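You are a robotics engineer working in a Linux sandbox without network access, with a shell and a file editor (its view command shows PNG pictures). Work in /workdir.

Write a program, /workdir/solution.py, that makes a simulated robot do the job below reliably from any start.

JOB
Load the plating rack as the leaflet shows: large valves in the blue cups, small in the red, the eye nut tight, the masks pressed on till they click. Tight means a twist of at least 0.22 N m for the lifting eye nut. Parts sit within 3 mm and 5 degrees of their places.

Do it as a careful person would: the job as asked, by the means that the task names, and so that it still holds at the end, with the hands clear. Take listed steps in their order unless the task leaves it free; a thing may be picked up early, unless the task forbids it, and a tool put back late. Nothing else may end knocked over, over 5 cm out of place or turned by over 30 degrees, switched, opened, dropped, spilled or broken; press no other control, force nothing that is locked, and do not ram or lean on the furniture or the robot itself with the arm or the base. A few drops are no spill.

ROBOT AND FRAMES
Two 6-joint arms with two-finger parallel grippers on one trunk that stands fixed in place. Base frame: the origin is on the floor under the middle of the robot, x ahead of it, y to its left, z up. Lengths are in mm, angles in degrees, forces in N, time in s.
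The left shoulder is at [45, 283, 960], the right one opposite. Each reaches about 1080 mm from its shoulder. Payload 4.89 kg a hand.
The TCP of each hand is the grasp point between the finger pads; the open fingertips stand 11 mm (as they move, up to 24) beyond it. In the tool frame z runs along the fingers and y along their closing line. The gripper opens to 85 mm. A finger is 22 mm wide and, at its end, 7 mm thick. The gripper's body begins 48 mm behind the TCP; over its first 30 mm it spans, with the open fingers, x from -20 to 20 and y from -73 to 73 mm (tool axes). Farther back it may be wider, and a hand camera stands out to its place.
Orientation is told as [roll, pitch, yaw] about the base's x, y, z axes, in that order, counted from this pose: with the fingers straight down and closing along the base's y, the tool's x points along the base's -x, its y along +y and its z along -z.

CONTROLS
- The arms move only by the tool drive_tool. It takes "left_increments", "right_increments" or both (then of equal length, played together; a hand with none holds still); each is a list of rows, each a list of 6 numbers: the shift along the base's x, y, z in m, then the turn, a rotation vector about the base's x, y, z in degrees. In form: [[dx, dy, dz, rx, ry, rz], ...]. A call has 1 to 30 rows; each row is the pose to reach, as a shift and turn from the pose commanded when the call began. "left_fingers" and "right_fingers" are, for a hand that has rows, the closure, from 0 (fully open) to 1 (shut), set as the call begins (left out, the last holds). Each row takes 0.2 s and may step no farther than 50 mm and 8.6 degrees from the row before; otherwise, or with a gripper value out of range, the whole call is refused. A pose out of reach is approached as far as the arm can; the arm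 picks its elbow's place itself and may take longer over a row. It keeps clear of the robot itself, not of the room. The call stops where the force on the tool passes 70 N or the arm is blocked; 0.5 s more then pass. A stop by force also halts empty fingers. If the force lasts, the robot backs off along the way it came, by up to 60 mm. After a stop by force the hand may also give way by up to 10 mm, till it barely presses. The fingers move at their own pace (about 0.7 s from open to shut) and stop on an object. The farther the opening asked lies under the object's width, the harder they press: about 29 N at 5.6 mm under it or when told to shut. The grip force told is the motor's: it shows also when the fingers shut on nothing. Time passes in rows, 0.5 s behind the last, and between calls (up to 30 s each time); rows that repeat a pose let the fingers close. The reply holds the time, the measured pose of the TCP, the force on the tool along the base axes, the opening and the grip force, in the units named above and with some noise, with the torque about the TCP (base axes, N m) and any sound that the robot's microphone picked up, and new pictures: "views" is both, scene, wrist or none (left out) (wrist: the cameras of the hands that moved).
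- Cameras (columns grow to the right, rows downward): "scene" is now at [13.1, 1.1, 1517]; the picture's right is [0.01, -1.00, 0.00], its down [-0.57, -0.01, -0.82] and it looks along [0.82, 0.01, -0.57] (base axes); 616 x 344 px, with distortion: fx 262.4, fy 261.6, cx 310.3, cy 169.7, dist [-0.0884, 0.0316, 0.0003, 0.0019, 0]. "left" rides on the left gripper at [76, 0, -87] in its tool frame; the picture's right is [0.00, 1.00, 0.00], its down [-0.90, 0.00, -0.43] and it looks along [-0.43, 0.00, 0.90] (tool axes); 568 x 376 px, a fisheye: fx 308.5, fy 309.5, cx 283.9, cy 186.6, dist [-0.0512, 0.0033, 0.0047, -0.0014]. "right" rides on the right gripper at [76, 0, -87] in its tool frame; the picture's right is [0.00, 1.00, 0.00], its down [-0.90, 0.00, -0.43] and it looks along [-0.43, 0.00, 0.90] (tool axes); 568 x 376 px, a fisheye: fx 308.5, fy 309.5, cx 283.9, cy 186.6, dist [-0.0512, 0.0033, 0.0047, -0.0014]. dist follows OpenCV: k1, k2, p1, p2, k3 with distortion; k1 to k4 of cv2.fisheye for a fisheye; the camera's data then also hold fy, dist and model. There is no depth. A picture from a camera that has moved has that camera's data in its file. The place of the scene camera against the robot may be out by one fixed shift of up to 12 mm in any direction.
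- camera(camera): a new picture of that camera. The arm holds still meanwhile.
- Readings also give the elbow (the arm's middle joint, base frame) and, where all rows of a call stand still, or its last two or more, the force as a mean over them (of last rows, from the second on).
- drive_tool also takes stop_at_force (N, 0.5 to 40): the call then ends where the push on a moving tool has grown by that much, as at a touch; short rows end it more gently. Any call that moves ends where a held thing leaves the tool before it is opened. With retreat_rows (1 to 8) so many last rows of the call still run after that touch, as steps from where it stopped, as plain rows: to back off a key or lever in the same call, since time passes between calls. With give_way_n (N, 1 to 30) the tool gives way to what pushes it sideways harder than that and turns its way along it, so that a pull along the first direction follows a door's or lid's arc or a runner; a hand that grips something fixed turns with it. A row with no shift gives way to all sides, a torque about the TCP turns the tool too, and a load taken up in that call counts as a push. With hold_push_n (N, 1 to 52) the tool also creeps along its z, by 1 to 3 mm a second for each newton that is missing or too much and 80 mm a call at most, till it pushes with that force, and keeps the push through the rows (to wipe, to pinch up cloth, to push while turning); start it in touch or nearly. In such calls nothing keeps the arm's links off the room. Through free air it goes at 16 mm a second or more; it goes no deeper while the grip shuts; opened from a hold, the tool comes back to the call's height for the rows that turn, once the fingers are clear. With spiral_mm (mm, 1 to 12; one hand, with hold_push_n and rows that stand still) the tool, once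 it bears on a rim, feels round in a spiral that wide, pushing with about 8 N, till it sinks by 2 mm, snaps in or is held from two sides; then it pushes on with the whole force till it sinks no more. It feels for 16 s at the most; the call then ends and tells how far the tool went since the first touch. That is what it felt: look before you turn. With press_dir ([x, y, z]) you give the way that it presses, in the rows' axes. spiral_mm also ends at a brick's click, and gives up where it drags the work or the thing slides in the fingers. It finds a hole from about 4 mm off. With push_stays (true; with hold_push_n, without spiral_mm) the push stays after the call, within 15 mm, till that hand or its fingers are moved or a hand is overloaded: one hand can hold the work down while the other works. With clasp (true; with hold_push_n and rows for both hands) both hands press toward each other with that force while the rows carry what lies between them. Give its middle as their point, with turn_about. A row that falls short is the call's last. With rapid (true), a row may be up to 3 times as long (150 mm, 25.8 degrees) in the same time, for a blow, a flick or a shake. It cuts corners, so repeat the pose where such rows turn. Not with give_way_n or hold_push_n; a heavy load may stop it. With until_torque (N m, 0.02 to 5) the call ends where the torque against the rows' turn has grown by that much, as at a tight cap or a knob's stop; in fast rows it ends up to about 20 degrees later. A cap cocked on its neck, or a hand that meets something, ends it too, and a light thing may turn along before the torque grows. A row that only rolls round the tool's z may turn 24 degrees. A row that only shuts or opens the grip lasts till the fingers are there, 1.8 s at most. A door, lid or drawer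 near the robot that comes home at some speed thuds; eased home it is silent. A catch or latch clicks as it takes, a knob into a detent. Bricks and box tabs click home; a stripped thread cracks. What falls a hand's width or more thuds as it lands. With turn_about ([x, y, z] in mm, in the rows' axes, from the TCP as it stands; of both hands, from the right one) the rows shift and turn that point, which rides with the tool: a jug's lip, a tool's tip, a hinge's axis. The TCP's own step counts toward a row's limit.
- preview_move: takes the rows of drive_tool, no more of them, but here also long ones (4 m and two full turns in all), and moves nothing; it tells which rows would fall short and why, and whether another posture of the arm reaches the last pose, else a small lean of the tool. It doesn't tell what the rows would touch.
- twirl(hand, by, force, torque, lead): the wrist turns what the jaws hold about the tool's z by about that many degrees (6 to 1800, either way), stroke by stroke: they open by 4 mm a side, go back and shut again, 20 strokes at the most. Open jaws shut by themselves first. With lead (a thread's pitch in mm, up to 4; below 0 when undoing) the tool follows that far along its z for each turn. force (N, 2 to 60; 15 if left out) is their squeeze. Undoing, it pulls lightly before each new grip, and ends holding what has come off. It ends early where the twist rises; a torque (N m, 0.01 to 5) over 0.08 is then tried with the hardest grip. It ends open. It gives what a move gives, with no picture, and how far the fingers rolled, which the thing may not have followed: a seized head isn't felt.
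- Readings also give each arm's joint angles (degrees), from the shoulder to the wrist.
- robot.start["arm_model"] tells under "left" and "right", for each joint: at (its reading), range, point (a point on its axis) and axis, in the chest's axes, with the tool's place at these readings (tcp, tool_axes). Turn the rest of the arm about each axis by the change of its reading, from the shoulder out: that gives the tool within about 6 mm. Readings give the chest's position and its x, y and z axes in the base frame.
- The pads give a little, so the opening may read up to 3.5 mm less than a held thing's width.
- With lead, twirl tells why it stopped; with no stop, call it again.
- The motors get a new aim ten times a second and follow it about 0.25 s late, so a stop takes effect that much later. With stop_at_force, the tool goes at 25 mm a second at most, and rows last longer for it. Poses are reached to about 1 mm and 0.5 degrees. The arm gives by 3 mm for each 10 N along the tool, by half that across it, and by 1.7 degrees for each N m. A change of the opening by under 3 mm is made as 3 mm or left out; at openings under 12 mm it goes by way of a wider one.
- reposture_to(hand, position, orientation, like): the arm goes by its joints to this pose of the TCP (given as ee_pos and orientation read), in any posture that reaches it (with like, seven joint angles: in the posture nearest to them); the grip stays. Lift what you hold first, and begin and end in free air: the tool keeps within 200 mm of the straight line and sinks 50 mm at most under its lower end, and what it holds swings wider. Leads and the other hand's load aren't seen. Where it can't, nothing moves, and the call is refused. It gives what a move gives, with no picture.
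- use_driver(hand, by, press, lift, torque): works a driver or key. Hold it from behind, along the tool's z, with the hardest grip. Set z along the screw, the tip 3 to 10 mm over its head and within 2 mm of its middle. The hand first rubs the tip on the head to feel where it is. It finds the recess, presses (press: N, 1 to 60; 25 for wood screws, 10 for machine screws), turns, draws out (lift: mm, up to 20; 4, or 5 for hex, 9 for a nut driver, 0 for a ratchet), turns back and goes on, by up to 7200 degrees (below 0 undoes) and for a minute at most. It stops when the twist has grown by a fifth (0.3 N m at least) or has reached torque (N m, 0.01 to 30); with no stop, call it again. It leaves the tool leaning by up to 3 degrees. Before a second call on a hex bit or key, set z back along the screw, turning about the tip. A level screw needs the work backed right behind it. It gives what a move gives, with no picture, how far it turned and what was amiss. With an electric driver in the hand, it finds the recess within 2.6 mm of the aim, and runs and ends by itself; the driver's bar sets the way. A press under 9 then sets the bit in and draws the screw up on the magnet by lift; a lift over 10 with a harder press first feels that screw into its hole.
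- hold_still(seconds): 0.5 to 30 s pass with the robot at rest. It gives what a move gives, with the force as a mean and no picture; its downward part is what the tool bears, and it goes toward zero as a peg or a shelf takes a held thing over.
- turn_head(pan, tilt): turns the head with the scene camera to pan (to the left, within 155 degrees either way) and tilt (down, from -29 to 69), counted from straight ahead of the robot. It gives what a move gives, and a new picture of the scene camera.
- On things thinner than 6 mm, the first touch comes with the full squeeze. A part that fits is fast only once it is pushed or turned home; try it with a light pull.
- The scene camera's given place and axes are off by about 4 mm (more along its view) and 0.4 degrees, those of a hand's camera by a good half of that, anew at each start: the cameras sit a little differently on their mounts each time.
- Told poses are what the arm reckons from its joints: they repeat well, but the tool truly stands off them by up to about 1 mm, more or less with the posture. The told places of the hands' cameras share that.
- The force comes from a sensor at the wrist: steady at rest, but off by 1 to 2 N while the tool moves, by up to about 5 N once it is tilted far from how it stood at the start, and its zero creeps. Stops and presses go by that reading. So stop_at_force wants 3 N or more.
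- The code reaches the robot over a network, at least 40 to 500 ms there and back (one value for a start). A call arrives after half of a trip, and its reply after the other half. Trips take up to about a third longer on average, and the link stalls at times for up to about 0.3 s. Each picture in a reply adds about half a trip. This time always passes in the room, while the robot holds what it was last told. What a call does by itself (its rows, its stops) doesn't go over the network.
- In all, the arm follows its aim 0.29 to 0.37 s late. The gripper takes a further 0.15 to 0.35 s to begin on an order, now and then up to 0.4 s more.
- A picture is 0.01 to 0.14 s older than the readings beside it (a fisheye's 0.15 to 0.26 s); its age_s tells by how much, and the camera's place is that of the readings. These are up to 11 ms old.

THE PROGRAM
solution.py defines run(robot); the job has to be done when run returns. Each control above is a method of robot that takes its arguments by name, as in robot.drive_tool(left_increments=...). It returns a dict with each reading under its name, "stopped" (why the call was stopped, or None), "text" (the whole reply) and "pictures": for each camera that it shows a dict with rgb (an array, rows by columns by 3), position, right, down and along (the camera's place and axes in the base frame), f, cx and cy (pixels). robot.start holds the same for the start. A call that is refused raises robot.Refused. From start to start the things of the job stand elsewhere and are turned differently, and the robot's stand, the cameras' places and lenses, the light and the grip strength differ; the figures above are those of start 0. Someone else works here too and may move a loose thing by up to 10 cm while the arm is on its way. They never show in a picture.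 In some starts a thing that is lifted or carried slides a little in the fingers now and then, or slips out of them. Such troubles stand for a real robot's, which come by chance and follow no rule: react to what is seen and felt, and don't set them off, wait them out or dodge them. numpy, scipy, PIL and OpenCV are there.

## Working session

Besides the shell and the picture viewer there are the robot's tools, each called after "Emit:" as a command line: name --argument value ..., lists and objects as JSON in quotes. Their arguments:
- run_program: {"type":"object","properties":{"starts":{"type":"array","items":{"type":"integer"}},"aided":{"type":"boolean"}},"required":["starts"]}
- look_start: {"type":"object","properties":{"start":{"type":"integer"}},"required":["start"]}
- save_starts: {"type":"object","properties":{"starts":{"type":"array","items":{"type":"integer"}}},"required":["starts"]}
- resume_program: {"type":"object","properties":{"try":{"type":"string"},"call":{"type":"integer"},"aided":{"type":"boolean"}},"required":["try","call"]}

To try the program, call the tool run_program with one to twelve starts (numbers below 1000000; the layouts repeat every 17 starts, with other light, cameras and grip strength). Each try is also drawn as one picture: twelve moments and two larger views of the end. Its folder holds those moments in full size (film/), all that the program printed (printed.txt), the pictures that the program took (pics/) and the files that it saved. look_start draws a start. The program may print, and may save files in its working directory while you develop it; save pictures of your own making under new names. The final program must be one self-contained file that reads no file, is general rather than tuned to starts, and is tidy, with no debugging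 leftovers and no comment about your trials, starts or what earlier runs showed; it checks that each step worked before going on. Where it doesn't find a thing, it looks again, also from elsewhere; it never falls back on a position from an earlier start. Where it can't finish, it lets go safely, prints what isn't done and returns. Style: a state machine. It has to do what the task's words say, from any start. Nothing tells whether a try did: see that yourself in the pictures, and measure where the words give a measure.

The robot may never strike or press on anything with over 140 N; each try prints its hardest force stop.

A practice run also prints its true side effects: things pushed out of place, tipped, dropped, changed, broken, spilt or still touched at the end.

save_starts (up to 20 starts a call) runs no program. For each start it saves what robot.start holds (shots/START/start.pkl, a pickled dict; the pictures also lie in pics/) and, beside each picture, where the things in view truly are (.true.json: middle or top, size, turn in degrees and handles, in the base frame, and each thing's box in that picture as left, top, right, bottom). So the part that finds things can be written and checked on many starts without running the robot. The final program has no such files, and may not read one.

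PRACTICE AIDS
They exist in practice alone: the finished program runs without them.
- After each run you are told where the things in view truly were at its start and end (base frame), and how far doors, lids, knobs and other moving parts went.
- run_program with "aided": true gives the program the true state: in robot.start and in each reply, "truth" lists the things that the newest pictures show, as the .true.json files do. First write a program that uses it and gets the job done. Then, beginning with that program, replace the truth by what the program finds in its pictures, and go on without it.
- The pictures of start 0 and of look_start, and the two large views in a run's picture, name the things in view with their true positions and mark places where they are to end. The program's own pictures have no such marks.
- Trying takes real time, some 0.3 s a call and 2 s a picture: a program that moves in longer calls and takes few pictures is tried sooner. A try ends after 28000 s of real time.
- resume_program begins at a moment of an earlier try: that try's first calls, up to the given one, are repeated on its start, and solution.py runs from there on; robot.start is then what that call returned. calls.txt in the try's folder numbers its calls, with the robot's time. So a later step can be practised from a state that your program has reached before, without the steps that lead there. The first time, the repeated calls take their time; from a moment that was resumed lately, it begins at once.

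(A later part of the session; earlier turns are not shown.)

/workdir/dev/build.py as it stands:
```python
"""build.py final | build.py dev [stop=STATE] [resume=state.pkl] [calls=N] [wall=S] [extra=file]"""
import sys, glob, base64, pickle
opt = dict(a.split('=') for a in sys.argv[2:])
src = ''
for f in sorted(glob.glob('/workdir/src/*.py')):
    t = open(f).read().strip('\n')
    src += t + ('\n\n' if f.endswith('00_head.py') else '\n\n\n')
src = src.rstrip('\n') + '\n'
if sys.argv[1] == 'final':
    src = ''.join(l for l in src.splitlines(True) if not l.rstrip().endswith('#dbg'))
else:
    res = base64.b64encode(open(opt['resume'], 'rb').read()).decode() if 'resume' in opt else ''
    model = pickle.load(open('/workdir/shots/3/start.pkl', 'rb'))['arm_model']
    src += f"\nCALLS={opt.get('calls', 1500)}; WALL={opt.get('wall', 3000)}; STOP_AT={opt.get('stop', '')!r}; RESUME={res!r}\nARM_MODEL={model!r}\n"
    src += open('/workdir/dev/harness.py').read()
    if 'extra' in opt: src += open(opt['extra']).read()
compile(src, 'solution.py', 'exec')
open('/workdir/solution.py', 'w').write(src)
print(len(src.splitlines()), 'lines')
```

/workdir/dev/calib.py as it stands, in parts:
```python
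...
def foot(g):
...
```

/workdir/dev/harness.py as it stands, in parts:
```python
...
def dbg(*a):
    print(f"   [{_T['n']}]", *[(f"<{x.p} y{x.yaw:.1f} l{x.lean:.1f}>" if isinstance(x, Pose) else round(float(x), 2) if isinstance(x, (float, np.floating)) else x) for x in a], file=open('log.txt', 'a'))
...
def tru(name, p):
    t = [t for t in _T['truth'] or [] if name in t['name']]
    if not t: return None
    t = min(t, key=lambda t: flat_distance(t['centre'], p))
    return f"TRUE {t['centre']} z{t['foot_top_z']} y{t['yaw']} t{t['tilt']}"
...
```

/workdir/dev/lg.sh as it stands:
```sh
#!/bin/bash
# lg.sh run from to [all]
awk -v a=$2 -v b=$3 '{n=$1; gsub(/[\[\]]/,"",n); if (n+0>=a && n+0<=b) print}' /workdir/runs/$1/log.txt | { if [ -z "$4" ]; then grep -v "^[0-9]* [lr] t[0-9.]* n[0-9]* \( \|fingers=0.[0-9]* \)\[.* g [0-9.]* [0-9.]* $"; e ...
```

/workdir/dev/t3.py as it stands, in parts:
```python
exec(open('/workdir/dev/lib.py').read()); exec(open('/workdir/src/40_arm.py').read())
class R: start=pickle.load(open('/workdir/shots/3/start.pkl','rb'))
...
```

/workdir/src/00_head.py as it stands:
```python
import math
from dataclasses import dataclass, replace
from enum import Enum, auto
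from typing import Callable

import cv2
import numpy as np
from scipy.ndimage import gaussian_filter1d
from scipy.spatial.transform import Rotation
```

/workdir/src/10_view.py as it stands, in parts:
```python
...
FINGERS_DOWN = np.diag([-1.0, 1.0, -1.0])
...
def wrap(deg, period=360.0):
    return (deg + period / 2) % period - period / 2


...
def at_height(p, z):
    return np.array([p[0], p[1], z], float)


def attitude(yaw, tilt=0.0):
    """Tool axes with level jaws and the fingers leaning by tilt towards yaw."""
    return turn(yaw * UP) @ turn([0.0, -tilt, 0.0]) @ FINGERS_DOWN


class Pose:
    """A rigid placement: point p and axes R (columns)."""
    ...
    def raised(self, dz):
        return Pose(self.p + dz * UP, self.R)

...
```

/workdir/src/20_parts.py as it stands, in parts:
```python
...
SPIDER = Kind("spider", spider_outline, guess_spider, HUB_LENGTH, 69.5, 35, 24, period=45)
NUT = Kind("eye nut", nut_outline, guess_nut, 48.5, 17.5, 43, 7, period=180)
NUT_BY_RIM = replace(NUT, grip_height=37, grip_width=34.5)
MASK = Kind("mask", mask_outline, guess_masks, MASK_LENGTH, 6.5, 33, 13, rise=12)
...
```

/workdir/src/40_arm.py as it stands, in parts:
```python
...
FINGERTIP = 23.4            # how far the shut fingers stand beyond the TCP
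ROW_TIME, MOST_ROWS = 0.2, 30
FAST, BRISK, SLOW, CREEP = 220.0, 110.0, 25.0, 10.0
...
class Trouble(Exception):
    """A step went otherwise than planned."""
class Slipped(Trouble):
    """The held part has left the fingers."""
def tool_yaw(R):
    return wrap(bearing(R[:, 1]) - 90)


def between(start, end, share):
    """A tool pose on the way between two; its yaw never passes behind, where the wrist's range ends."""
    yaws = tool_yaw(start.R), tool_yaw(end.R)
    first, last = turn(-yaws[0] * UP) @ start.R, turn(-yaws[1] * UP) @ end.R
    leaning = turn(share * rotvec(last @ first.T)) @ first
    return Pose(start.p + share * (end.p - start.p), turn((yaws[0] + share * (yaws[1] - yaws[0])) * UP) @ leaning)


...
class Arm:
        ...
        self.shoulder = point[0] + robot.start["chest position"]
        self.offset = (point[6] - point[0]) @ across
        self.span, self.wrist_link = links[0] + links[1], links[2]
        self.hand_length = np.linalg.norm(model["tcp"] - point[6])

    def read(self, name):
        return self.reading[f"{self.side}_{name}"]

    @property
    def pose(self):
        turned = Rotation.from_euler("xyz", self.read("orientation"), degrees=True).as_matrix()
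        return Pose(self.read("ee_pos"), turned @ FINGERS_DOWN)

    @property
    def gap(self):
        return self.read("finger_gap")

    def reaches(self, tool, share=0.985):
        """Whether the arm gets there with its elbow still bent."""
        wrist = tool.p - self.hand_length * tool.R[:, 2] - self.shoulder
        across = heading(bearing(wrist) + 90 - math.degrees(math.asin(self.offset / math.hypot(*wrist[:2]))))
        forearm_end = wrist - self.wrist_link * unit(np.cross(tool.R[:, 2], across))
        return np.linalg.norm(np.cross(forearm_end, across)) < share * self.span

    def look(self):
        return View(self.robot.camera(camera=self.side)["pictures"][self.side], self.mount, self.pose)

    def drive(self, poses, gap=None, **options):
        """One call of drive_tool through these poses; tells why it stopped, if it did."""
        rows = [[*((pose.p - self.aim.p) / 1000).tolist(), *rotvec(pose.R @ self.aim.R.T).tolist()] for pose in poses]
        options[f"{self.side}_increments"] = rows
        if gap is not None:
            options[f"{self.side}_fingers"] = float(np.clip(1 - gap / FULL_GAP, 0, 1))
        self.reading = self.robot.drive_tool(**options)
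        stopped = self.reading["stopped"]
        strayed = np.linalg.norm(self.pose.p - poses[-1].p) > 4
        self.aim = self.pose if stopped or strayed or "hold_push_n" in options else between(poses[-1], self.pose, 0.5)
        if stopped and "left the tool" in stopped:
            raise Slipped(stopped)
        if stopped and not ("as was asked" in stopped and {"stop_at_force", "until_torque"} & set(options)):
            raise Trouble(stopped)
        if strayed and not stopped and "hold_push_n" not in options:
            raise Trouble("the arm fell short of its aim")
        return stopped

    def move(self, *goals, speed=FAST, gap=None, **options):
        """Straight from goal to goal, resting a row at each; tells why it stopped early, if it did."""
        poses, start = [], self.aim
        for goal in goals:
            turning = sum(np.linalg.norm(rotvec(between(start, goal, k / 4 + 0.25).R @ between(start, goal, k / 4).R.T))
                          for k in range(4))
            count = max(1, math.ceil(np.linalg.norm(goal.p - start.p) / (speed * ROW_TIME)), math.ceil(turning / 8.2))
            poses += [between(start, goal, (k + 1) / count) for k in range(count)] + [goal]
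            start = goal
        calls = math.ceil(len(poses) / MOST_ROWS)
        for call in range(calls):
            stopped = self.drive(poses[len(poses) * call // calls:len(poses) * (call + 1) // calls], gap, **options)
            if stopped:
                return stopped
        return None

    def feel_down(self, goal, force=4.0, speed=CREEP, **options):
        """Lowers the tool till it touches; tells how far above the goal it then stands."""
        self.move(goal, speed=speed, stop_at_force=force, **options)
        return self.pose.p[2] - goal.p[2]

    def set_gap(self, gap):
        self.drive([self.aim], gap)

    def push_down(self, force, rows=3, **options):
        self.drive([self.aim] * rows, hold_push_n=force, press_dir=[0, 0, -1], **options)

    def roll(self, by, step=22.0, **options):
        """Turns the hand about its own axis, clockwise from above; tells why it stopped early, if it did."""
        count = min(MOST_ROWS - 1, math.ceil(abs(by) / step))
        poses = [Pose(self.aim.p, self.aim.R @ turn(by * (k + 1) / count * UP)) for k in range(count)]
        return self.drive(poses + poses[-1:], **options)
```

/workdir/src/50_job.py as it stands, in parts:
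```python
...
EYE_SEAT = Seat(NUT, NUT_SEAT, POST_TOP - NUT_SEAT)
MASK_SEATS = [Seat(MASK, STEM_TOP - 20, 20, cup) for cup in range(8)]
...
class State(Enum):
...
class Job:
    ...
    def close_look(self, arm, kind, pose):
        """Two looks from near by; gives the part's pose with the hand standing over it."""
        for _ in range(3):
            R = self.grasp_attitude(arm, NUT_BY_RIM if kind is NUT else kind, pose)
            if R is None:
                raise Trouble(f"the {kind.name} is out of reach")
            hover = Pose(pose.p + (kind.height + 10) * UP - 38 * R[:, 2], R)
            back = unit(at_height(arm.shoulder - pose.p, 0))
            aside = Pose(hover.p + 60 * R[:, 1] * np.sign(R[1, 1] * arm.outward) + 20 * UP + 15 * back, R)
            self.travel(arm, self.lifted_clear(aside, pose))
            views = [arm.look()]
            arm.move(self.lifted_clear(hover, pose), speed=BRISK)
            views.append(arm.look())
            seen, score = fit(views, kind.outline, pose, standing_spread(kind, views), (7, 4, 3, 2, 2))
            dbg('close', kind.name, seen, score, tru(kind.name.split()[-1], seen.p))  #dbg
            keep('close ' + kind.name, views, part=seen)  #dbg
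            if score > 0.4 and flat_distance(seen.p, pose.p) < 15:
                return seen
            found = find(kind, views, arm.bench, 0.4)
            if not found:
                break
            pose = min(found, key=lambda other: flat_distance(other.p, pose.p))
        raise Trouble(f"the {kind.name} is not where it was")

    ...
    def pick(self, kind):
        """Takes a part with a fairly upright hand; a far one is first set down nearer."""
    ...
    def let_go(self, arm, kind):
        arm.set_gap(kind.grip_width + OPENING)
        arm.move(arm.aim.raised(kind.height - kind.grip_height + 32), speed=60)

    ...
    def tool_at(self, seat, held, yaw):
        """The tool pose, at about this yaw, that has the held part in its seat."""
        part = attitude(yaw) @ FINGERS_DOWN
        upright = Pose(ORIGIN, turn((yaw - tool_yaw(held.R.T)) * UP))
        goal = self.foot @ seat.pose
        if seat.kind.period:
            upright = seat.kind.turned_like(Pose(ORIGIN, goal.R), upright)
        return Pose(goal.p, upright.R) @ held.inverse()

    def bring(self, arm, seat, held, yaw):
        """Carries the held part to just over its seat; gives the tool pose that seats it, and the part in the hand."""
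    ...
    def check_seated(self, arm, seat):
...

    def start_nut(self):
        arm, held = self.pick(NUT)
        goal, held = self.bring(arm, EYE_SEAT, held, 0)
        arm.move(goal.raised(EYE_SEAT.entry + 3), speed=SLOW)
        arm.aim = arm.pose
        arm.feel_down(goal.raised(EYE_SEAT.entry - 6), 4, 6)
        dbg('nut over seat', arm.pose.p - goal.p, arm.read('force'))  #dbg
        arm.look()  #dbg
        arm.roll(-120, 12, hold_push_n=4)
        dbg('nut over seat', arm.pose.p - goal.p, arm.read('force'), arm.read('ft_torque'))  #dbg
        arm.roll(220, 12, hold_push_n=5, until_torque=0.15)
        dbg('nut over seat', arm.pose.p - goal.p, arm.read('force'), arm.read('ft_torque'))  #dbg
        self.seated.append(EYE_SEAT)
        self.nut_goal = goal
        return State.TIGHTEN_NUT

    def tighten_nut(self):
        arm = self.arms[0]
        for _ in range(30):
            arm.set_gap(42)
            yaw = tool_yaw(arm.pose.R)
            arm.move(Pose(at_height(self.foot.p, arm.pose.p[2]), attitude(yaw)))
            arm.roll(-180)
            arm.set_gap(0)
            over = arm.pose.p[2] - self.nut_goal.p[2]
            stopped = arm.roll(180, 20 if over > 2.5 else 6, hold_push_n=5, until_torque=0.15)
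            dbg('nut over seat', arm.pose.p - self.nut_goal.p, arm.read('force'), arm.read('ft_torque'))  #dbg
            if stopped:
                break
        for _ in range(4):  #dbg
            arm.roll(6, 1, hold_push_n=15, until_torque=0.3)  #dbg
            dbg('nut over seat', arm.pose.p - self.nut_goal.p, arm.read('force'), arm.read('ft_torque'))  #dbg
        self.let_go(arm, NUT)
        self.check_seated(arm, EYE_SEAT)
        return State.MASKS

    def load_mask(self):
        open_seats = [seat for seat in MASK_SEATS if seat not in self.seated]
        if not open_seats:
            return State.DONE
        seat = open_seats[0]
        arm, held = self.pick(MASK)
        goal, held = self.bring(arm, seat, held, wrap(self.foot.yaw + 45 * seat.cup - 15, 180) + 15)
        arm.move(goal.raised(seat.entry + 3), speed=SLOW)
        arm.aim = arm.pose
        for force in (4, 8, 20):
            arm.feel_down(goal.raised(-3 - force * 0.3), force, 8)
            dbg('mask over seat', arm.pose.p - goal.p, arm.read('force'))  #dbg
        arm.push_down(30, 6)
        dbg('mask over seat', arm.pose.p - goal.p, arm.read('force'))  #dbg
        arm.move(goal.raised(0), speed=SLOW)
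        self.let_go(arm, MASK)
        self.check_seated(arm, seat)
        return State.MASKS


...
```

```bash
cd /workdir && python - <<'EOF'
p='src/40_arm.py'; s=open(p).read()
a=s.index('        stopped = self.reading["stopped"]'); b=s.index('    def move(self')
s=s[:a]+'''        stopped = self.reading["stopped"]
        stray = np.linalg.norm(self.pose.p - poses[-1].p)
        if stopped:
            self.aim = self.pose
        elif "hold_push_n" in options:
            self.aim = Pose(at_height(poses[-1].p, self.pose.p[2] - GIVE * self.force[2]), poses[-1].R)
            if "spiral_mm" in options:
                self.aim.p[:2] = self.pose.p[:2]
        elif stray > 12:
            self.aim = self.pose
            raise Trouble("the arm fell short of its aim")
        elif len(poses) > 1 and np.linalg.norm(self.force) < 3.5:
            self.aim = between(poses[-1], self.pose, 1.0 if stray > 1.2 else 0.5)
        else:
            self.aim = poses[-1]
        if stopped and "left the tool" in stopped:
            raise Slipped(stopped)
        if stopped and ("limit" in stopped or not {"stop_at_force", "until_torque", "spiral_mm"} & set(options)):
            raise Trouble(stopped)
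        return stopped

'''+s[b:]
s=s.replace('''    def reaches(''','''    @property
    def force(self):
        return np.array(self.read("force"))

    def reaches(''')
s=s.replace("ROW_TIME, MOST_ROWS","GIVE = 0.3                  # how far the arm yields along the tool for each newton\nROW_TIME, MOST_ROWS")
open(p,'w').write(s)

p='src/20_parts.py'; s=open(p).read()
s=s.replace("48.5, 17.5, 43, 7, period=180)","48.5, 17.5, 43, 8, period=180)").replace("grip_width=34.5","grip_width=35")
open(p,'w').write(s)

p='src/50_job.py'; s=open(p).read()
s=s.replace('''        part = attitude(yaw) @ FINGERS_DOWN
''','').replace("        if seat.kind.period:\n            upright","        if seat.kind is SPIDER:\n            upright")
s=s.replace('''        """Two looks from near by; gives the part's pose with the hand standing over it."""
        for _ in range(3):''','''        """Two looks from near by; gives the part's pose with the hand standing over it."""
        for _ in range(4):''')
a=s.index('    def start_nut('); b=s.index('    def load_mask(')
s=s[:a]+'''    def start_nut(self):
        arm, held = self.pick(NUT)
        goal, held = self.bring(arm, EYE_SEAT, held, 110)
        arm.move(goal.raised(EYE_SEAT.entry + 3), speed=SLOW)
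        arm.aim = arm.pose
        arm.feel_down(goal.raised(EYE_SEAT.entry - 9), 4, 6)
        dbg('nut over seat', arm.pose.p - goal.p, arm.read('force'))  #dbg
        arm.roll(200, 12, hold_push_n=4, until_torque=0.15)
        dbg('nut over seat', arm.pose.p - goal.p, arm.read('force'), arm.read('ft_torque'))  #dbg
        arm.move(arm.pose.raised(5), speed=5, stop_at_force=8)
        self.seated.append(EYE_SEAT)
        self.nut_goal = goal
        return State.TIGHTEN_NUT

    def tighten_nut(self):
        arm = self.arms[0]
        for _ in range(30):
            level = arm.pose
            arm.set_gap(48)
            arm.move(Pose(at_height(self.foot.p, level.p[2]), attitude(tool_yaw(level.R))))
            arm.roll(-180)
            arm.set_gap(0)
            over = arm.pose.p[2] - self.nut_goal.p[2]
            stopped = arm.roll(180, 20 if over > 2.5 else 6, hold_push_n=3, until_torque=0.12)
            dbg('nut over seat', arm.pose.p - self.nut_goal.p, arm.read('force'), arm.read('ft_torque'))  #dbg
            if stopped:
                break
        for _ in range(10):  #dbg
            arm.roll(2, 1)  #dbg
            dbg('nut over seat', arm.pose.p - self.nut_goal.p, arm.read('force'), arm.read('ft_torque'))  #dbg
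            if abs(arm.read('ft_torque')[2]) > 0.4: break  #dbg
        self.let_go(arm, NUT)
        self.check_seated(arm, EYE_SEAT)
        return State.MASKS

'''+s[b:]
open(p,'w').write(s)
EOF
python dev/kv.py 010_start12 262,285,287,293,309,325,332,334 2.0; python dev/build.py dev calls=470 wall=1500 resume=runs/010_start12/state_0293.pkl; sed -n '292,294p' runs/010_start12/calls.txt | cut -c1-200; head -3 runs/010_start12/calls.txt
```

```text
1202 lines
292 475.2 s drive_tool
293 475.3 s camera
294 477.0 s drive_tool
1 1.5 s drive_tool
2 4.1 s drive_tool
3 4.2 s camera
```

View /workdir/pics/a.png

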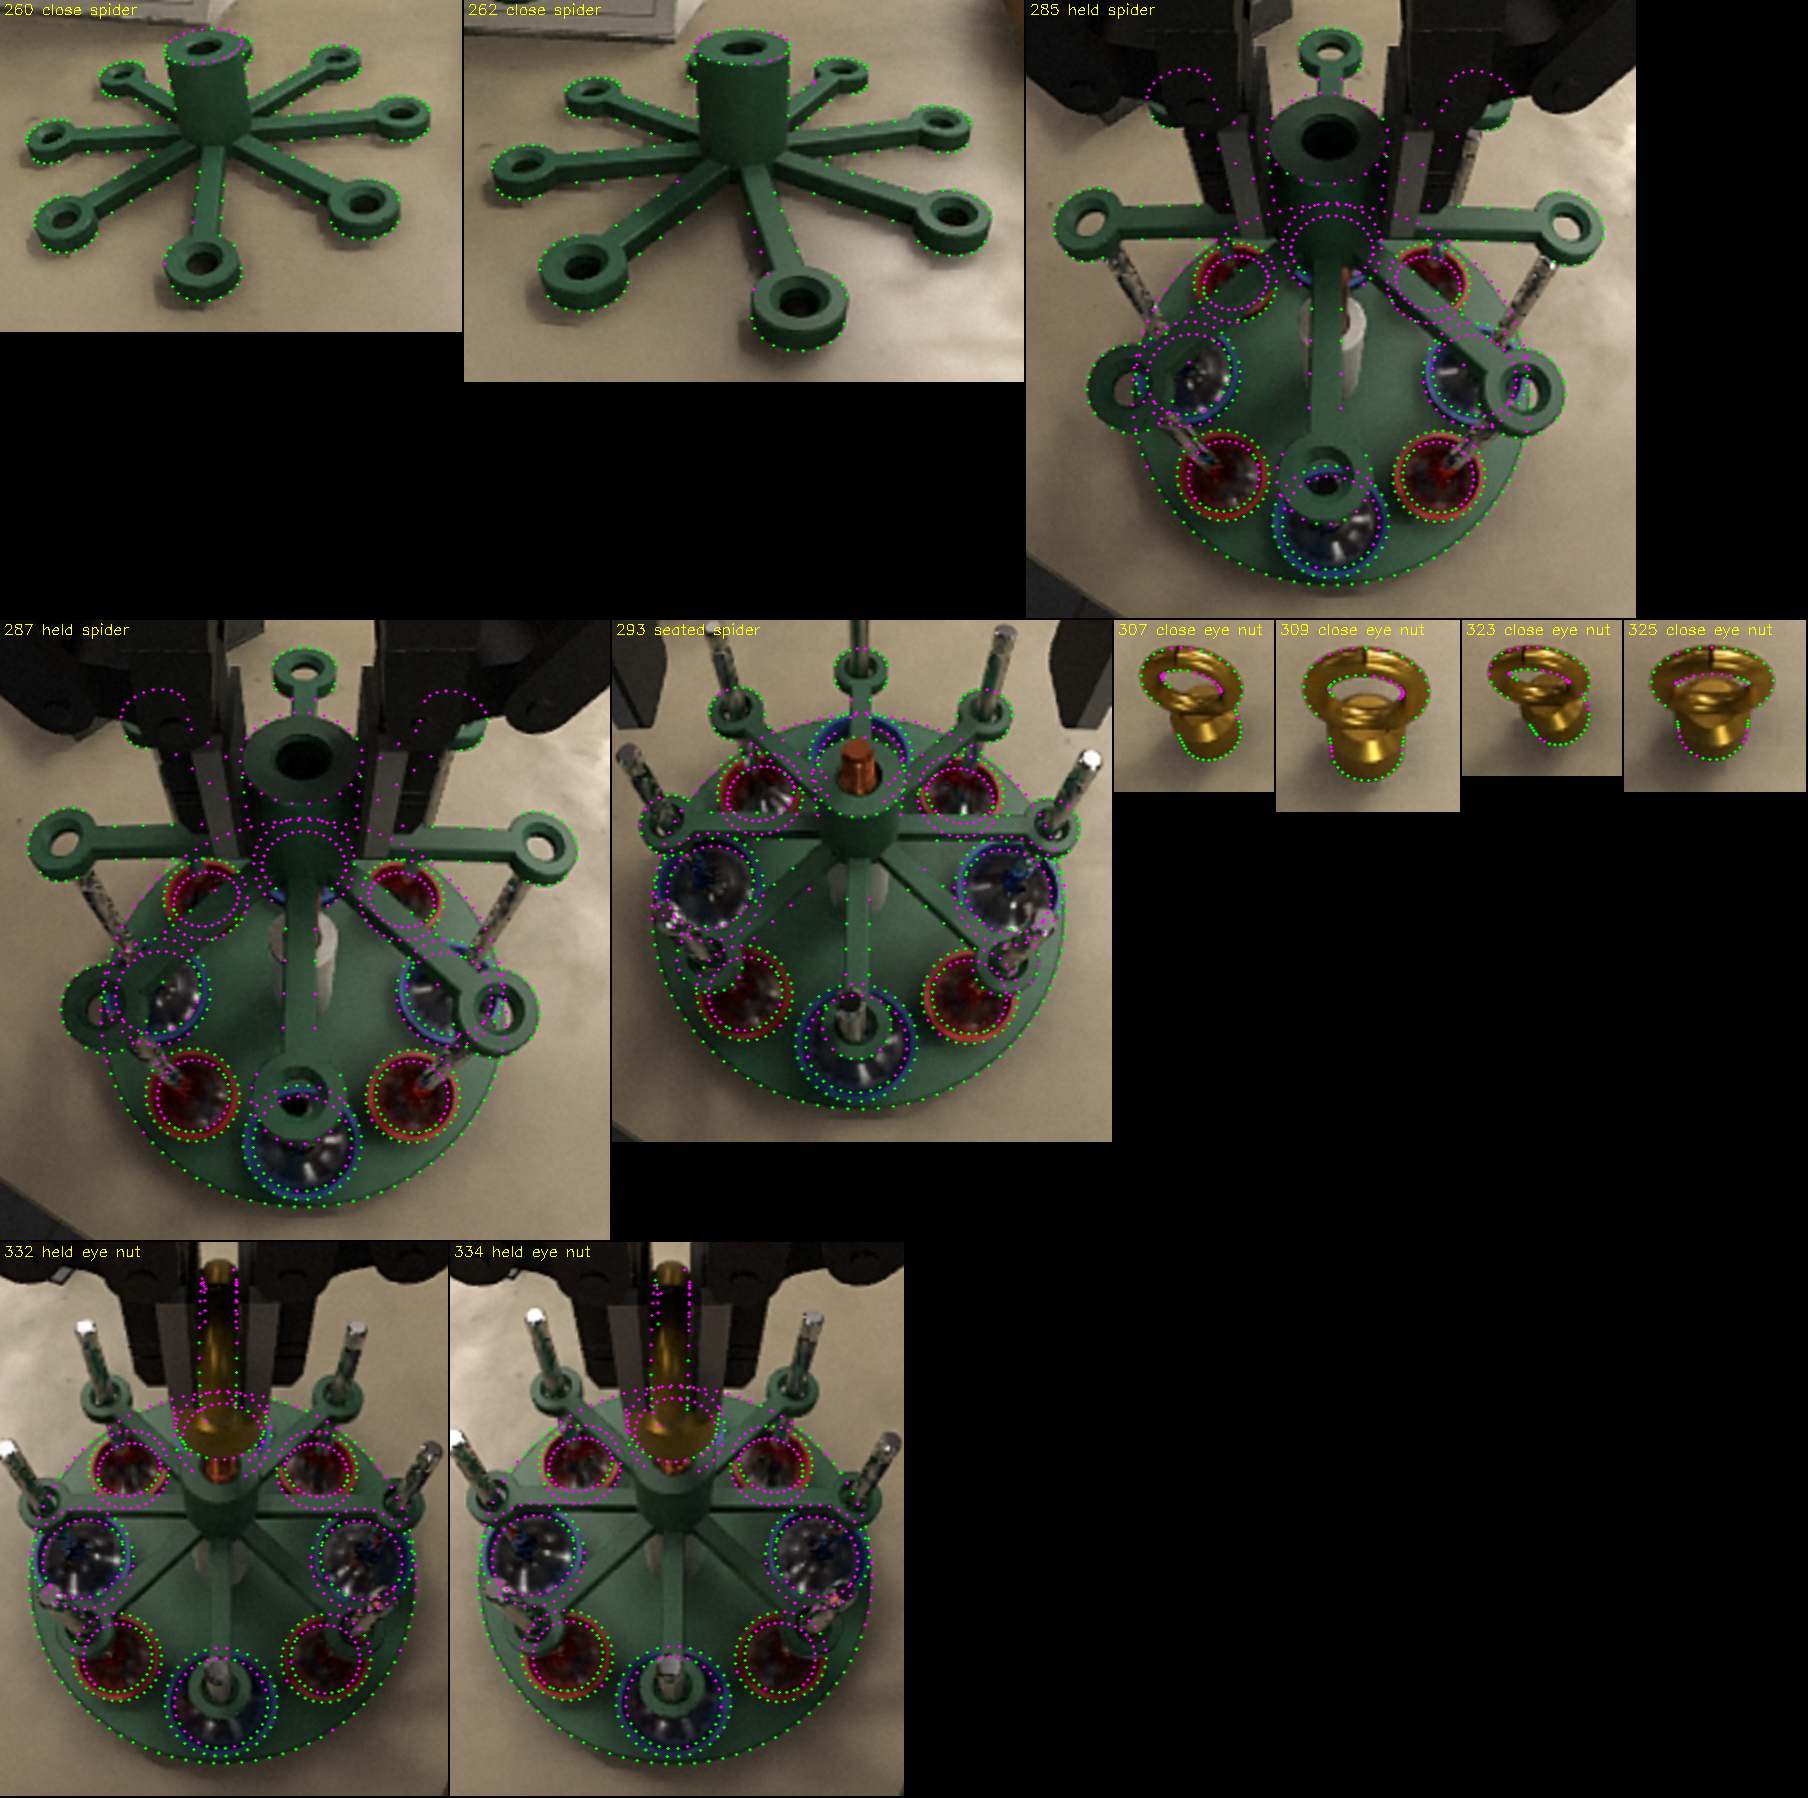

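Emit:
resume_program --try "010_start12" --call 293 --aided true

```text
start 12: the program ran to its end; ended at 812 s after 177 calls; force stops 0; side effects: pl mask1 is still touched; picture: runs/011_start12/film.png
truly, at the start (base frame, mm): plating rack foot middle [918.0, 0.0, 798.0], turned -92.0 degrees; unplated intake valve middle [879.0, 348.0, 796.0], turned -113.0 degrees; unplated exhaust valve middle [837.0, 249.0, 796.0], turned -113.0 degrees; unplated intake valve middle [914.0, 275.0, 796.0], turned -113.0 degrees; unplated exhaust valve middle [858.0, 299.0, 796.0], turned -113.0 degrees; unplated intake valve middle [817.0, 199.0, 796.0], turned -113.0 degrees; unplated exhaust valve middle [935.0, 325.0, 796.0], turned -113.0 degrees; unplated intake valve middle [893.0, 226.0, 796.0], turned -113.0 degrees; unplated exhaust valve middle [872.0, 176.0, 796.0], turned -113.0 degrees; spacer sleeve middle [874.0, -345.0, 769.0], turned -96.0 degrees; stem spider middle [1033.0, -197.0, 757.0], turned -86.0 degrees; tip mask middle [835.0, -155.0, 759.0], turned -90.0 degrees; tip mask middle [825.0, -193.0, 759.0], turned -94.0 degrees; tip mask middle [828.0, -241.0, 759.0], turned -102.0 degrees; tip mask middle [835.0, -275.0, 759.0], turned -90.0 degrees; tip mask middle [875.0, -155.0, 759.0], turned -90.0 degrees
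truly, at the end (base frame, mm): plating rack foot middle [684.0, -3.0, 798.0], turned -87.0 degrees; unplated intake valve middle [709.0, -57.0, 804.0], turned -143.0 degrees; unplated exhaust valve middle [628.0, 18.0, 804.0], turned -120.0 degrees; unplated intake valve middle [630.0, -28.0, 804.0], turned -123.0 degrees; unplated exhaust valve middle [664.0, -59.0, 804.0], turned -139.0 degrees; unplated intake valve middle [659.0, 51.0, 804.0], turned -130.0 degrees; unplated exhaust valve middle [740.0, -23.0, 804.0], turned -127.0 degrees; unplated intake valve middle [739.0, 23.0, 804.0], turned -120.0 degrees; unplated exhaust valve middle [705.0, 54.0, 804.0], turned -117.0 degrees; spacer sleeve middle [684.0, -2.0, 781.0], turned -82.0 degrees; stem spider middle [684.0, -3.0, 827.0], turned -88.0 degrees; tip mask middle [835.0, -155.0, 759.0], turned -90.0 degrees; tip mask middle [659.0, 50.0, 920.0], turned -175.0 degrees; tip mask middle [705.0, 54.0, 851.0], turned -45.0 degrees; tip mask middle [739.0, 23.0, 851.0], turned -33.0 degrees; tip mask middle [875.0, -155.0, 759.0], turned -90.0 degrees
BUDGET/STOP
calls 471 wall 679
```

```bash
cd /workdir && ls runs | tail -1; W=250 dev/lg.sh 011_start12 333 500 | grep -v "fingers=1.0\|n1[0-9] \["
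```

```text
011_start12
 [334] foot <[684.36 -3.69 740.57] y25.3 l0.0> 0.5
 [334] held <[684.2 -4.66 864.2] y-159.7 l0.3> shift [0.18 -0.81 0.01] 0.35 None
336 r t546.6 n12 stop_at=4 [684.4, -3.7, 899.8] [-0.3, 0.3, 110.0] F [0.8, -1.2, -0.7] Tz 0.01 g 8.0 43.2 TOUCH6
 [336] nut over seat [0.45 -0.83 12.13] [0.8, -1.2, -0.7]
337 r t551.0 n18 hold_pu=4 until_t=0.15 [684.3, -1.0, 896.1] [0.3, -0.1, -90.0] F [2.1, 3.8, 2.7] Tz 0.06 g 8.0 43.9 
 [337] nut over seat [0.35 1.87 8.43] [2.1, 3.8, 2.7] [0.26, 0.25, 0.06]
338 r t553.4 n8 stop_at=8 [684.4, -1.0, 896.1] [0.1, -0.2, -90.0] F [-0.4, -1.2, -1.4] Tz 0.02 g 8.0 43.9 TOUCH8
 [338] STATE TIGHTEN_NUT wall 120
343 r t563.3 n10 hold_pu=3 until_t=0.12 [684.5, -1.8, 895.7] [-0.1, 0.2, -90.0] F [1.2, 6.3, 3.0] Tz 0.06 g 8.0 44.0 
 [343] nut over seat [0.55 1.07 8.03] [1.2, 6.3, 3.0] [-0.1, 0.01, 0.06]
348 r t574.2 n10 hold_pu=3 until_t=0.12 [684.5, -2.2, 895.5] [0.0, 0.2, -90.0] F [0.8, 2.5, 2.6] Tz 0.05 g 8.0 44.8 
 [348] nut over seat [0.55 0.67 7.83] [0.8, 2.5, 2.6] [0.04, 0.0, 0.05]
353 r t584.0 n10 hold_pu=3 until_t=0.12 [684.4, -2.4, 894.9] [0.1, 0.0, -89.9] F [1.4, 2.9, 2.2] Tz 0.05 g 8.0 43.7 
 [353] nut over seat [0.45 0.47 7.23] [1.4, 2.9, 2.2] [0.01, 0.07, 0.05]
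358 r t595.3 n10 hold_pu=3 until_t=0.12 [684.5, -2.0, 893.9] [-0.1, -0.1, -90.2] F [1.0, 3.1, 2.6] Tz 0.06 g 8.0 42.6 
 [358] nut over seat [0.55 0.87 6.23] [1.0, 3.1, 2.6] [0.0, -0.02, 0.06]
363 r t606.2 n10 hold_pu=3 until_t=0.12 [684.3, -2.0, 892.9] [0.0, 0.1, -90.4] F [1.2, 5.3, 2.1] Tz 0.04 g 8.0 43.4 
 [363] nut over seat [0.35 0.87 5.23] [1.2, 5.3, 2.1] [0.18, 0.0, 0.04]
368 r t618.1 n10 hold_pu=3 until_t=0.12 [684.5, -1.6, 891.8] [0.0, 0.1, -90.5] F [1.4, 5.8, 2.2] Tz 0.04 g 8.0 44.1 
 [368] nut over seat [0.55 1.27 4.13] [1.4, 5.8, 2.2] [0.13, -0.05, 0.04]
373 r t629.4 n10 hold_pu=3 until_t=0.12 [684.5, -2.0, 890.4] [0.0, -0.1, -90.7] F [0.7, 3.2, 3.0] Tz 0.05 g 8.0 43.9 
 [373] nut over seat [0.55 0.87 2.73] [0.7, 3.2, 3.0] [-0.01, 0.0, 0.05]
378 r t643.7 n30 hold_pu=3 until_t=0.12 [684.2, -1.7, 889.5] [0.1, 0.0, -90.6] F [0.9, 5.9, 2.6] Tz 0.06 g 8.0 43.9 
 [378] nut over seat [0.25 1.17 1.83] [0.9, 5.9, 2.6] [-0.04, -0.04, 0.06]
383 r t658.0 n30 hold_pu=3 until_t=0.12 [684.4, -2.2, 888.3] [0.0, 0.0, -90.6] F [1.1, 3.1, 3.1] Tz 0.05 g 8.0 43.9 
 [383] nut over seat [0.45 0.67 0.63] [1.1, 3.1, 3.1] [0.0, 0.04, 0.05]
388 r t673.9 n30 hold_pu=3 until_t=0.12 [684.4, -3.0, 888.1] [0.0, 0.1, -90.7] F [4.2, 3.8, 3.1] Tz 0.06 g 8.0 43.9 
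 [388] nut over seat [0.45 -0.13 0.43] [4.2, 3.8, 3.1] [-0.01, 0.04, 0.06]
393 r t688.6 n30 hold_pu=3 until_t=0.12 [684.6, -2.2, 887.4] [0.2, 0.1, -90.9] F [1.3, 6.2, 3.1] Tz 0.06 g 8.0 43.5 
 [393] nut over seat [0.65 0.67 -0.27] [1.3, 6.2, 3.1] [-0.02, 0.03, 0.06]
398 r t698.2 n30 hold_pu=3 until_t=0.12 [683.9, -3.9, 887.6] [0.0, -0.1, 62.6] F [0.0, 0.2, 1.1] Tz -0.11 g 8.0 43.5 stopped in row 5 (right hand): the torque grew by the amount asked; th
 [398] nut over seat [-0.05 -1.03 -0.07] [0.0, 0.2, 1.1] [0.01, -0.04, -0.11]
 [399] nut over seat [-0.05 -1.03 -0.07] [0.6, 0.2, 0.6] [-0.12, 0.15, 0.16]
 [400] nut over seat [-0.05 -1.03 -0.07] [-0.4, 0.0, 1.5] [-0.14, 0.15, 0.18]
 [401] nut over seat [-0.05 -0.93 -0.07] [1.0, 0.1, 0.5] [-0.15, 0.11, 0.22]
 [402] nut over seat [-0.15 -0.93 -0.07] [1.0, 0.4, 0.8] [0.13, -0.16, 0.3]
 [403] nut over seat [-0.15 -0.93 -0.07] [0.7, 0.3, 0.5] [0.14, -0.23, 0.37]
 [404] nut over seat [-0.15 -0.93 -0.07] [-0.5, -0.5, 0.5] [0.29, -0.23, 0.43]
 [408] foot <[684.46 -3.95 740.62] y25.2 l0.0> 0.57
 [408] seated eye nut <[684.23 -4.54 844.62] y28.7 l0.0> off [-0.23 -0.59 0.] 0.28 None
 [408] STATE MASKS wall 504
 [408] attitude (1.3499999999999999, -34.55488312857011, 0)
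 [413] close mask <[835.26 -276.39 748.79] y0.0 l0.0> 0.9 TRUE [835.0, -275.0, 759.0] z[748.0, 771.0] y-90.0 t0
 [413] attitude (1.3500000000000003, -34.52132218748278, 0)
 [413] attitude (1.3500000000000003, -34.52132218748278, 0)
415 r t723.5 n6 stop_at=7 [835.7, -276.2, 782.2] [0.0, 0.1, -34.4] F [-0.1, 0.2, 0.9] Tz 0.01 g 29.2 0.0 
 [420] foot <[683.33 -4.51 740.37] y25.0 l0.0> 0.61
 [420] held <[739. 20.88 908.08] y59.5 l0.1> shift [-0.1 -0.99 -0.] 0.41 TRUE [738.0, 22.0, 919.0] z[908.0, 931.0] y-31.0 t0
 [422] foot <[684.57 -4.21 740.22] y25.2 l0.0> 0.53
 [422] held <[737.88 20.77 862.38] y59.4 l0.1> shift [-0.07 -0.09 -0.] 0.38 TRUE [737.0, 22.0, 873.0] z[862.0, 885.0] y-31.0 t0
424 r t739.1 n19 stop_at=4 [739.6, 23.2, 875.2] [-0.4, 0.3, 25.5] F [0.3, 0.1, 1.9] Tz 0.0 g 12.8 43.8 TOUCH15
 [424] mask over seat [0.35 0.66 5.56] [0.3, 0.1, 1.9]
425 r t740.7 n8 stop_at=8 [739.7, 23.3, 875.2] [0.1, 0.0, 25.5] F [-0.3, 0.4, 2.8] Tz 0.0 g 12.8 43.3 TOUCH5
 [425] mask over seat [0.45 0.76 5.56] [-0.3, 0.4, 2.8]
426 r t743.5 n11 stop_at=20 [739.5, 23.1, 874.0] [0.0, -0.4, 25.0] F [-0.6, -0.1, 2.1] Tz 0.0 g 12.8 43.8 TOUCH11
 [426] mask over seat [0.25 0.56 4.36] [-0.6, -0.1, 2.1]
427 r t745.5 n6 hold_pu=30 press_d=[0, 0, -1] [740.6, 23.5, 871.4] [0.0, -0.8, 25.0] F [-4.9, -3.0, 26.6] Tz 0.02 g 12.8 44.0 
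 [427] mask over seat [1.35 0.96 1.76] [-4.9, -3.0, 26.6]
 [432] foot <[684.58 -4.12 740.27] y25.2 l0.0> 0.55
 [432] seated mask <[741.26 22.58 836.27] y25.2 l0.0> off [2.39 1.15 0.] 0.86 TRUE [739.0, 23.0, 851.0] z[840.0, 863.0] y-33.0 t0
 [432] STATE MASKS wall 580
 [432] attitude (2.6645352591003756e-16, 12.972708924035999, 0)
 [438] close mask <[828.71 -242.3 747.61] y0.0 l0.0> 0.9 TRUE [828.0, -241.0, 759.0] z[748.0, 771.0] y-102.0 t0
 [438] attitude (3.1974423109204507e-16, 13.000521450551133, 0)
 [438] attitude (3.1974423109204507e-16, 13.000521450551133, 0)
440 r t763.3 n5 stop_at=7 [828.9, -242.4, 780.3] [-0.2, -0.1, 13.0] F [0.0, 0.3, 0.5] Tz 0.0 g 28.7 0.1 
 [445] foot <[684.93 -4.54 740.6] y25.2 l0.0> 0.62
 [445] held <[705.2 51.78 907.68] y57.3 l0.1> shift [0.93 -0.68 -0.03] 0.6 TRUE [704.0, 53.0, 919.0] z[908.0, 931.0] y-45.0 t0
 [447] foot <[684.75 -4.06 740.15] y25.2 l0.0> 0.54
 [447] held <[705.03 51.87 862.97] y57.2 l0.1> shift [-0.27 0.3 -0.01] 0.49 TRUE [704.0, 53.0, 875.0] z[863.0, 886.0] y-45.0 t0
449 r t779.0 n18 stop_at=4 [705.0, 53.2, 873.8] [-0.1, 0.0, 70.2] F [-0.3, 0.4, 1.7] Tz 0.02 g 12.8 44.1 TOUCH15
 [449] mask over seat [0.61 0.22 4.82] [-0.3, 0.4, 1.7]
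450 r t780.6 n8 stop_at=8 [704.8, 53.4, 873.8] [-0.2, -0.1, 70.2] F [0.1, 0.4, 2.3] Tz 0.01 g 12.8 43.6 TOUCH5
 [450] mask over seat [0.41 0.42 4.82] [0.1, 0.4, 2.3]
451 r t783.3 n10 stop_at=20 [704.7, 53.4, 872.5] [-0.4, -0.3, 70.2] F [0.1, -0.1, 1.4] Tz 0.02 g 12.8 43.6 TOUCH10
 [451] mask over seat [0.31 0.42 3.52] [0.1, -0.1, 1.4]
452 r t785.2 n6 hold_pu=30 press_d=[0, 0, -1] [705.8, 54.3, 870.0] [-0.7, -0.8, 70.2] F [-3.1, -0.9, 26.5] Tz 0.02 g 12.8 44.0 
 [452] mask over seat [1.41 1.32 1.02] [-3.1, -0.9, 26.5]
 [457] foot <[684.62 -3.92 740.15] y25.2 l0.0> 0.55
 [457] seated mask <[706.5 54.46 836.15] y25.2 l0.0> off [1.54 1.93 0.] 0.92 TRUE [705.0, 54.0, 851.0] z[840.0, 863.0] y-45.0 t0
 [457] STATE MASKS wall 652
 [457] attitude (3.1974423109204507e-16, 16.39243026596924, 0)
 [463] close mask <[825.74 -194.19 748.14] y0.0 l0.0> 0.89 TRUE [825.0, -193.0, 759.0] z[748.0, 771.0] y-94.0 t0
 [463] attitude (3.1974423109204507e-16, 16.41465214414373, 0)
 [463] attitude (3.1974423109204507e-16, 16.41465214414373, 0)
465 r t803.3 n5 stop_at=7 [825.7, -194.1, 780.9] [0.0, 0.0, 16.4] F [-0.4, 0.1, 1.0] Tz 0.0 g 28.4 0.0 
 [470] foot <[685.1 -4.37 740.57] y25.2 l0.0> 0.49
 [470] held <[660.07 48.39 907.44] y-81.0 l0.2> shift [0.96 -1.73 0.01] 0.46 TRUE [659.0, 50.0, 920.0] z[908.0, 931.0] y-175.0 t0
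```

```bash
cd /workdir && cat > dev/x1.py <<'EOF'

def _load_mask(self):
    seat = [seat for seat in MASK_SEATS if seat not in self.seated][0]
    if seat.cup == 2: return State.DONE
    arm, held = self.pick(MASK)
    goal, held = self.bring(arm, seat, held, wrap(self.foot.yaw + 45 * seat.cup - 15, 180) + 15)
    arm.move(goal.raised(seat.entry + 3), speed=SLOW)
    arm.aim = arm.pose
    arm.feel_down(goal.raised(-4), 5, 12)
    def say():
        dbg('mask over seat', arm.pose.p - goal.p, arm.read('force'), [k for k in arm.reading if not k.startswith(('left', 'right', 'chest', 'head'))], repr(arm.reading['text'][:60]), repr(arm.reading['text'][-90:]), arm.reading.get('sound'))
    say()
    if seat.cup == 0:
        for force in (12, 22, 32, 42, 52):
            arm.push_down(force, 6); say()
        arm.look(); dbg(tru('mask', goal.p))
        arm.move(goal.raised(3), speed=SLOW)
        self.let_go(arm, MASK)
    else:
        self.let_go(arm, MASK)
        arm.look(); dbg(tru('mask', goal.p))
        top = Pose(at_height(goal.p, 864 + FINGERTIP), goal.R)
        arm.set_gap(0)
        arm.feel_down(top.raised(-5), 4, 12)
        goal = top; say()
        for force in (12, 22, 32, 42, 52):
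            arm.push_down(force, 6); say()
        arm.move(goal.raised(15), speed=SLOW)
    self.check_seated(arm, seat)
    return State.MASKS
Job.load_mask = _load_mask
EOF
python dev/build.py dev calls=490 wall=900 resume=runs/011_start12/state_0408.pkl extra=dev/x1.py
```

```text
1233 lines
```

Emit:
resume_program --try "011_start12" --call 408 --aided true

```text
start 12: the program ran to its end; ended at 750 s after 23 calls; force stops 0; side effects: pl mask3 is still touched; picture: runs/012_start12/film.png
truly, at the start (base frame, mm): plating rack foot middle [918.0, 0.0, 798.0], turned -92.0 degrees; unplated intake valve middle [879.0, 348.0, 796.0], turned -113.0 degrees; unplated exhaust valve middle [837.0, 249.0, 796.0], turned -113.0 degrees; unplated intake valve middle [914.0, 275.0, 796.0], turned -113.0 degrees; unplated exhaust valve middle [858.0, 299.0, 796.0], turned -113.0 degrees; unplated intake valve middle [817.0, 199.0, 796.0], turned -113.0 degrees; unplated exhaust valve middle [935.0, 325.0, 796.0], turned -113.0 degrees; unplated intake valve middle [893.0, 226.0, 796.0], turned -113.0 degrees; unplated exhaust valve middle [872.0, 176.0, 796.0], turned -113.0 degrees; spacer sleeve middle [874.0, -345.0, 769.0], turned -96.0 degrees; stem spider middle [1033.0, -197.0, 757.0], turned -86.0 degrees; tip mask middle [835.0, -155.0, 759.0], turned -90.0 degrees; tip mask middle [825.0, -193.0, 759.0], turned -94.0 degrees; tip mask middle [828.0, -241.0, 759.0], turned -102.0 degrees; tip mask middle [835.0, -275.0, 759.0], turned -90.0 degrees; tip mask middle [875.0, -155.0, 759.0], turned -90.0 degrees
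truly, at the end (base frame, mm): plating rack foot middle [684.0, -3.0, 798.0], turned -87.0 degrees; unplated intake valve middle [709.0, -57.0, 804.0], turned -143.0 degrees; unplated exhaust valve middle [628.0, 18.0, 804.0], turned -120.0 degrees; unplated intake valve middle [630.0, -28.0, 804.0], turned -123.0 degrees; unplated exhaust valve middle [663.0, -59.0, 804.0], turned -139.0 degrees; unplated intake valve middle [659.0, 51.0, 804.0], turned -130.0 degrees; unplated exhaust valve middle [740.0, -23.0, 804.0], turned -127.0 degrees; unplated intake valve middle [738.0, 22.0, 823.0], turned -120.0 degrees; unplated exhaust valve middle [705.0, 54.0, 804.0], turned -117.0 degrees; spacer sleeve middle [684.0, -2.0, 781.0], turned -82.0 degrees; stem spider middle [684.0, -3.0, 827.0], turned -88.0 degrees; tip mask middle [835.0, -155.0, 759.0], turned -90.0 degrees; tip mask middle [825.0, -193.0, 759.0], turned -94.0 degrees; tip mask middle [828.0, -241.0, 759.0], turned -102.0 degrees; tip mask middle [738.0, 22.0, 870.0], turned -36.0 degrees; tip mask middle [875.0, -155.0, 759.0], turned -90.0 degrees
Traceback (most recent call last):
  File "solution.py", line 1199, in run
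    job.run()
    ~~~~~~~^^
  File "solution.py", line 773, in run
    self.state = steps[self.state]()
                 ~~~~~~~~~~~~~~~~~^^
  File "solution.py", line 1219, in _load_mask
    arm.move(goal.raised(3), speed=SLOW)
    ~~~~~~~~^^^^^^^^^^^^^^^^^^^^^^^^^^^^
  File "solution.py", line 688, in move
    stopped = self.drive(poses[len(poses) * call // calls:len(poses) * (call + 1) // calls], gap, **options)
  File "solution.py", line 666, in drive
    raise Trouble("the arm fell short of its aim")
<run_path>.Trouble: the arm fell short of its aim

calls 431 wall 78
```

```bash
cd /workdir; W=400 dev/lg.sh 012_start12 420 500 | grep -v "attitude\|foot <"
```

```text
 [420] held <[738.45 20.4 908.42] y59.6 l0.2> shift [-0.32 -1.5 -0.01] 0.44 TRUE [738.0, 22.0, 919.0] z[907.0, 930.0] y-31.0 t0
 [422] held <[738.57 21.26 862.12] y59.6 l0.1> shift [0.07 0.34 0.] 0.4 TRUE [738.0, 23.0, 873.0] z[861.0, 884.0] y-31.0 t0
424 r t736.4 n13 stop_at=5 [738.7, 22.6, 887.9] [-0.1, -0.4, 25.3] F [0.0, 0.1, 0.8] Tz 0.0 g 12.8 44.1 TOUCH5
 [424] mask over seat [-0.34 -0.03 19.01] [0.0, 0.1, 0.8] ['stopped', 'text', 'clock', 'stopped in row 5 (right hand)', 'truth', 'pictures'] 'clock: 736.4\nleft_ee_pos: [560.4, 399.8, 1039.2]\nleft_orient' " as was asked; the commanded pose now lies on the row's line, as far along as the tool got" None
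425 r t738.4 n6 hold_pu=12 press_d=[0, 0, -1] [739.4, 23.0, 874.3] [-0.1, -0.6, 25.3] F [-1.0, 0.0, 11.8] Tz 0.03 g 12.8 43.3 
 [425] mask over seat [0.36 0.37 5.41] [-1.0, 0.0, 11.8] ['stopped', 'text', 'clock', 'truth', 'pictures'] 'clock: 738.4\nleft_ee_pos: [560.1, 399.8, 1039.5]\nleft_orient' 'es: [[1.0, 0.0, 0.0003], [0.0, 1.0, 0.0], [-0.0003, 0.0, 1.0]]\nhead pan, tilt: [0.7, 38.3]' None
426 r t740.4 n6 hold_pu=22 press_d=[0, 0, -1] [739.4, 23.0, 873.2] [-0.1, -0.8, 25.3] F [-1.6, 0.2, 22.9] Tz 0.02 g 12.8 43.5 heard: snap
 [426] mask over seat [0.36 0.37 4.31] [-1.6, 0.2, 22.9] ['stopped', 'text', 'clock', 'heard', 'truth', 'pictures'] 'clock: 740.4\nleft_ee_pos: [559.8, 399.7, 1039.6]\nleft_orient' '.0, 0.0006], [0.0, 1.0, 0.0], [-0.0006, 0.0, 1.0]]\nhead pan, tilt: [0.7, 38.3]\nheard: snap' None
427 r t742.3 n6 hold_pu=32 press_d=[0, 0, -1] [739.9, 23.1, 867.0] [-0.1, -1.0, 25.3] F [-1.8, 0.1, 27.7] Tz 0.03 g 12.8 43.7 
 [427] mask over seat [0.86 0.47 -1.89] [-1.8, 0.1, 27.7] ['stopped', 'text', 'clock', 'truth', 'pictures'] 'clock: 742.3\nleft_ee_pos: [559.7, 399.7, 1039.3]\nleft_orient' 'es: [[1.0, 0.0, 0.0007], [0.0, 1.0, 0.0], [-0.0007, 0.0, 1.0]]\nhead pan, tilt: [0.7, 38.3]' None
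428 r t744.3 n6 hold_pu=42 press_d=[0, 0, -1] [740.6, 23.5, 848.6] [-0.1, -1.1, 25.3] F [-0.6, -0.1, 27.8] Tz 0.03 g 12.4 44.4 
 [428] mask over seat [1.56 0.87 -20.29] [-0.6, -0.1, 27.8] ['stopped', 'text', 'clock', 'truth', 'pictures'] 'clock: 744.3\nleft_ee_pos: [559.7, 399.7, 1039.3]\nleft_orient' 'es: [[1.0, 0.0, 0.0007], [0.0, 1.0, 0.0], [-0.0007, 0.0, 1.0]]\nhead pan, tilt: [0.7, 38.3]' None
429 r t746.3 n6 hold_pu=52 press_d=[0, 0, -1] [741.1, 23.5, 840.1] [-0.1, -1.2, 25.3] F [-6.2, -1.4, 51.7] Tz 0.02 g 12.4 43.8 
 [429] mask over seat [2.06 0.87 -28.79] [-6.2, -1.4, 51.7] ['stopped', 'text', 'clock', 'truth', 'pictures'] 'clock: 746.3\nleft_ee_pos: [558.8, 399.7, 1040.1]\nleft_orient' '.0, 0.0, 0.0014], [0.0, 1.0, 0.0001], [-0.0014, -0.0001, 1.0]]\nhead pan, tilt: [0.7, 38.3]' None
 [430] TRUE [739.0, 23.0, 851.0] z[840.0, 863.0] y-36.0 t0
```

```bash
cd /workdir && tail -1 runs/012_start12/log.txt | cut -c1-250; grep -h "^42[6-9]\|^45[1-3]\|^398" runs/011_start12/log.txt | cut -c1-400; python dev/kv.py 011_start12 408,413,420,422,432,447,457,470 2.6 nofoot
```

```text
431 r t749.5 n11  [739.7, 22.4, 859.2] [-0.1, 0.0, 25.3] F [0.5, 0.5, -0.7] Tz -0.01 g 12.4 43.7 
398 r t698.2 n30 hold_pu=3 until_t=0.12 [683.9, -3.9, 887.6] [0.0, -0.1, 62.6] F [0.0, 0.2, 1.1] Tz -0.11 g 8.0 43.5 stopped in row 5 (right hand): the torque grew by the amount asked; th
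426 r t743.5 n11 stop_at=20 [739.5, 23.1, 874.0] [0.0, -0.4, 25.0] F [-0.6, -0.1, 2.1] Tz 0.0 g 12.8 43.8 stopped in row 11 (right hand): the force on the tool changed by as mu heard: snap
427 r t745.5 n6 hold_pu=30 press_d=[0, 0, -1] [740.6, 23.5, 871.4] [0.0, -0.8, 25.0] F [-4.9, -3.0, 26.6] Tz 0.02 g 12.8 44.0 
428 r t746.9 n3  [740.6, 23.4, 871.4] [0.0, -0.3, 25.0] F [-0.8, 0.8, 15.6] Tz 0.02 g 12.8 44.1 
429 r t748.6 n1 fingers=0.66 [740.6, 23.4, 871.5] [0.0, -0.4, 25.0] F [0.3, 0.4, 0.8] Tz 0.01 g 28.7 0.1 
451 r t783.3 n10 stop_at=20 [704.7, 53.4, 872.5] [-0.4, -0.3, 70.2] F [0.1, -0.1, 1.4] Tz 0.02 g 12.8 43.6 stopped in row 10 (right hand): the force on the tool changed by as mu heard: snap
452 r t785.2 n6 hold_pu=30 press_d=[0, 0, -1] [705.8, 54.3, 870.0] [-0.7, -0.8, 70.2] F [-3.1, -0.9, 26.5] Tz 0.02 g 12.8 44.0 
453 r t786.6 n3  [705.7, 54.3, 870.0] [-0.6, -0.6, 70.2] F [-1.0, 0.4, 15.4] Tz 0.01 g 12.8 43.7 
```

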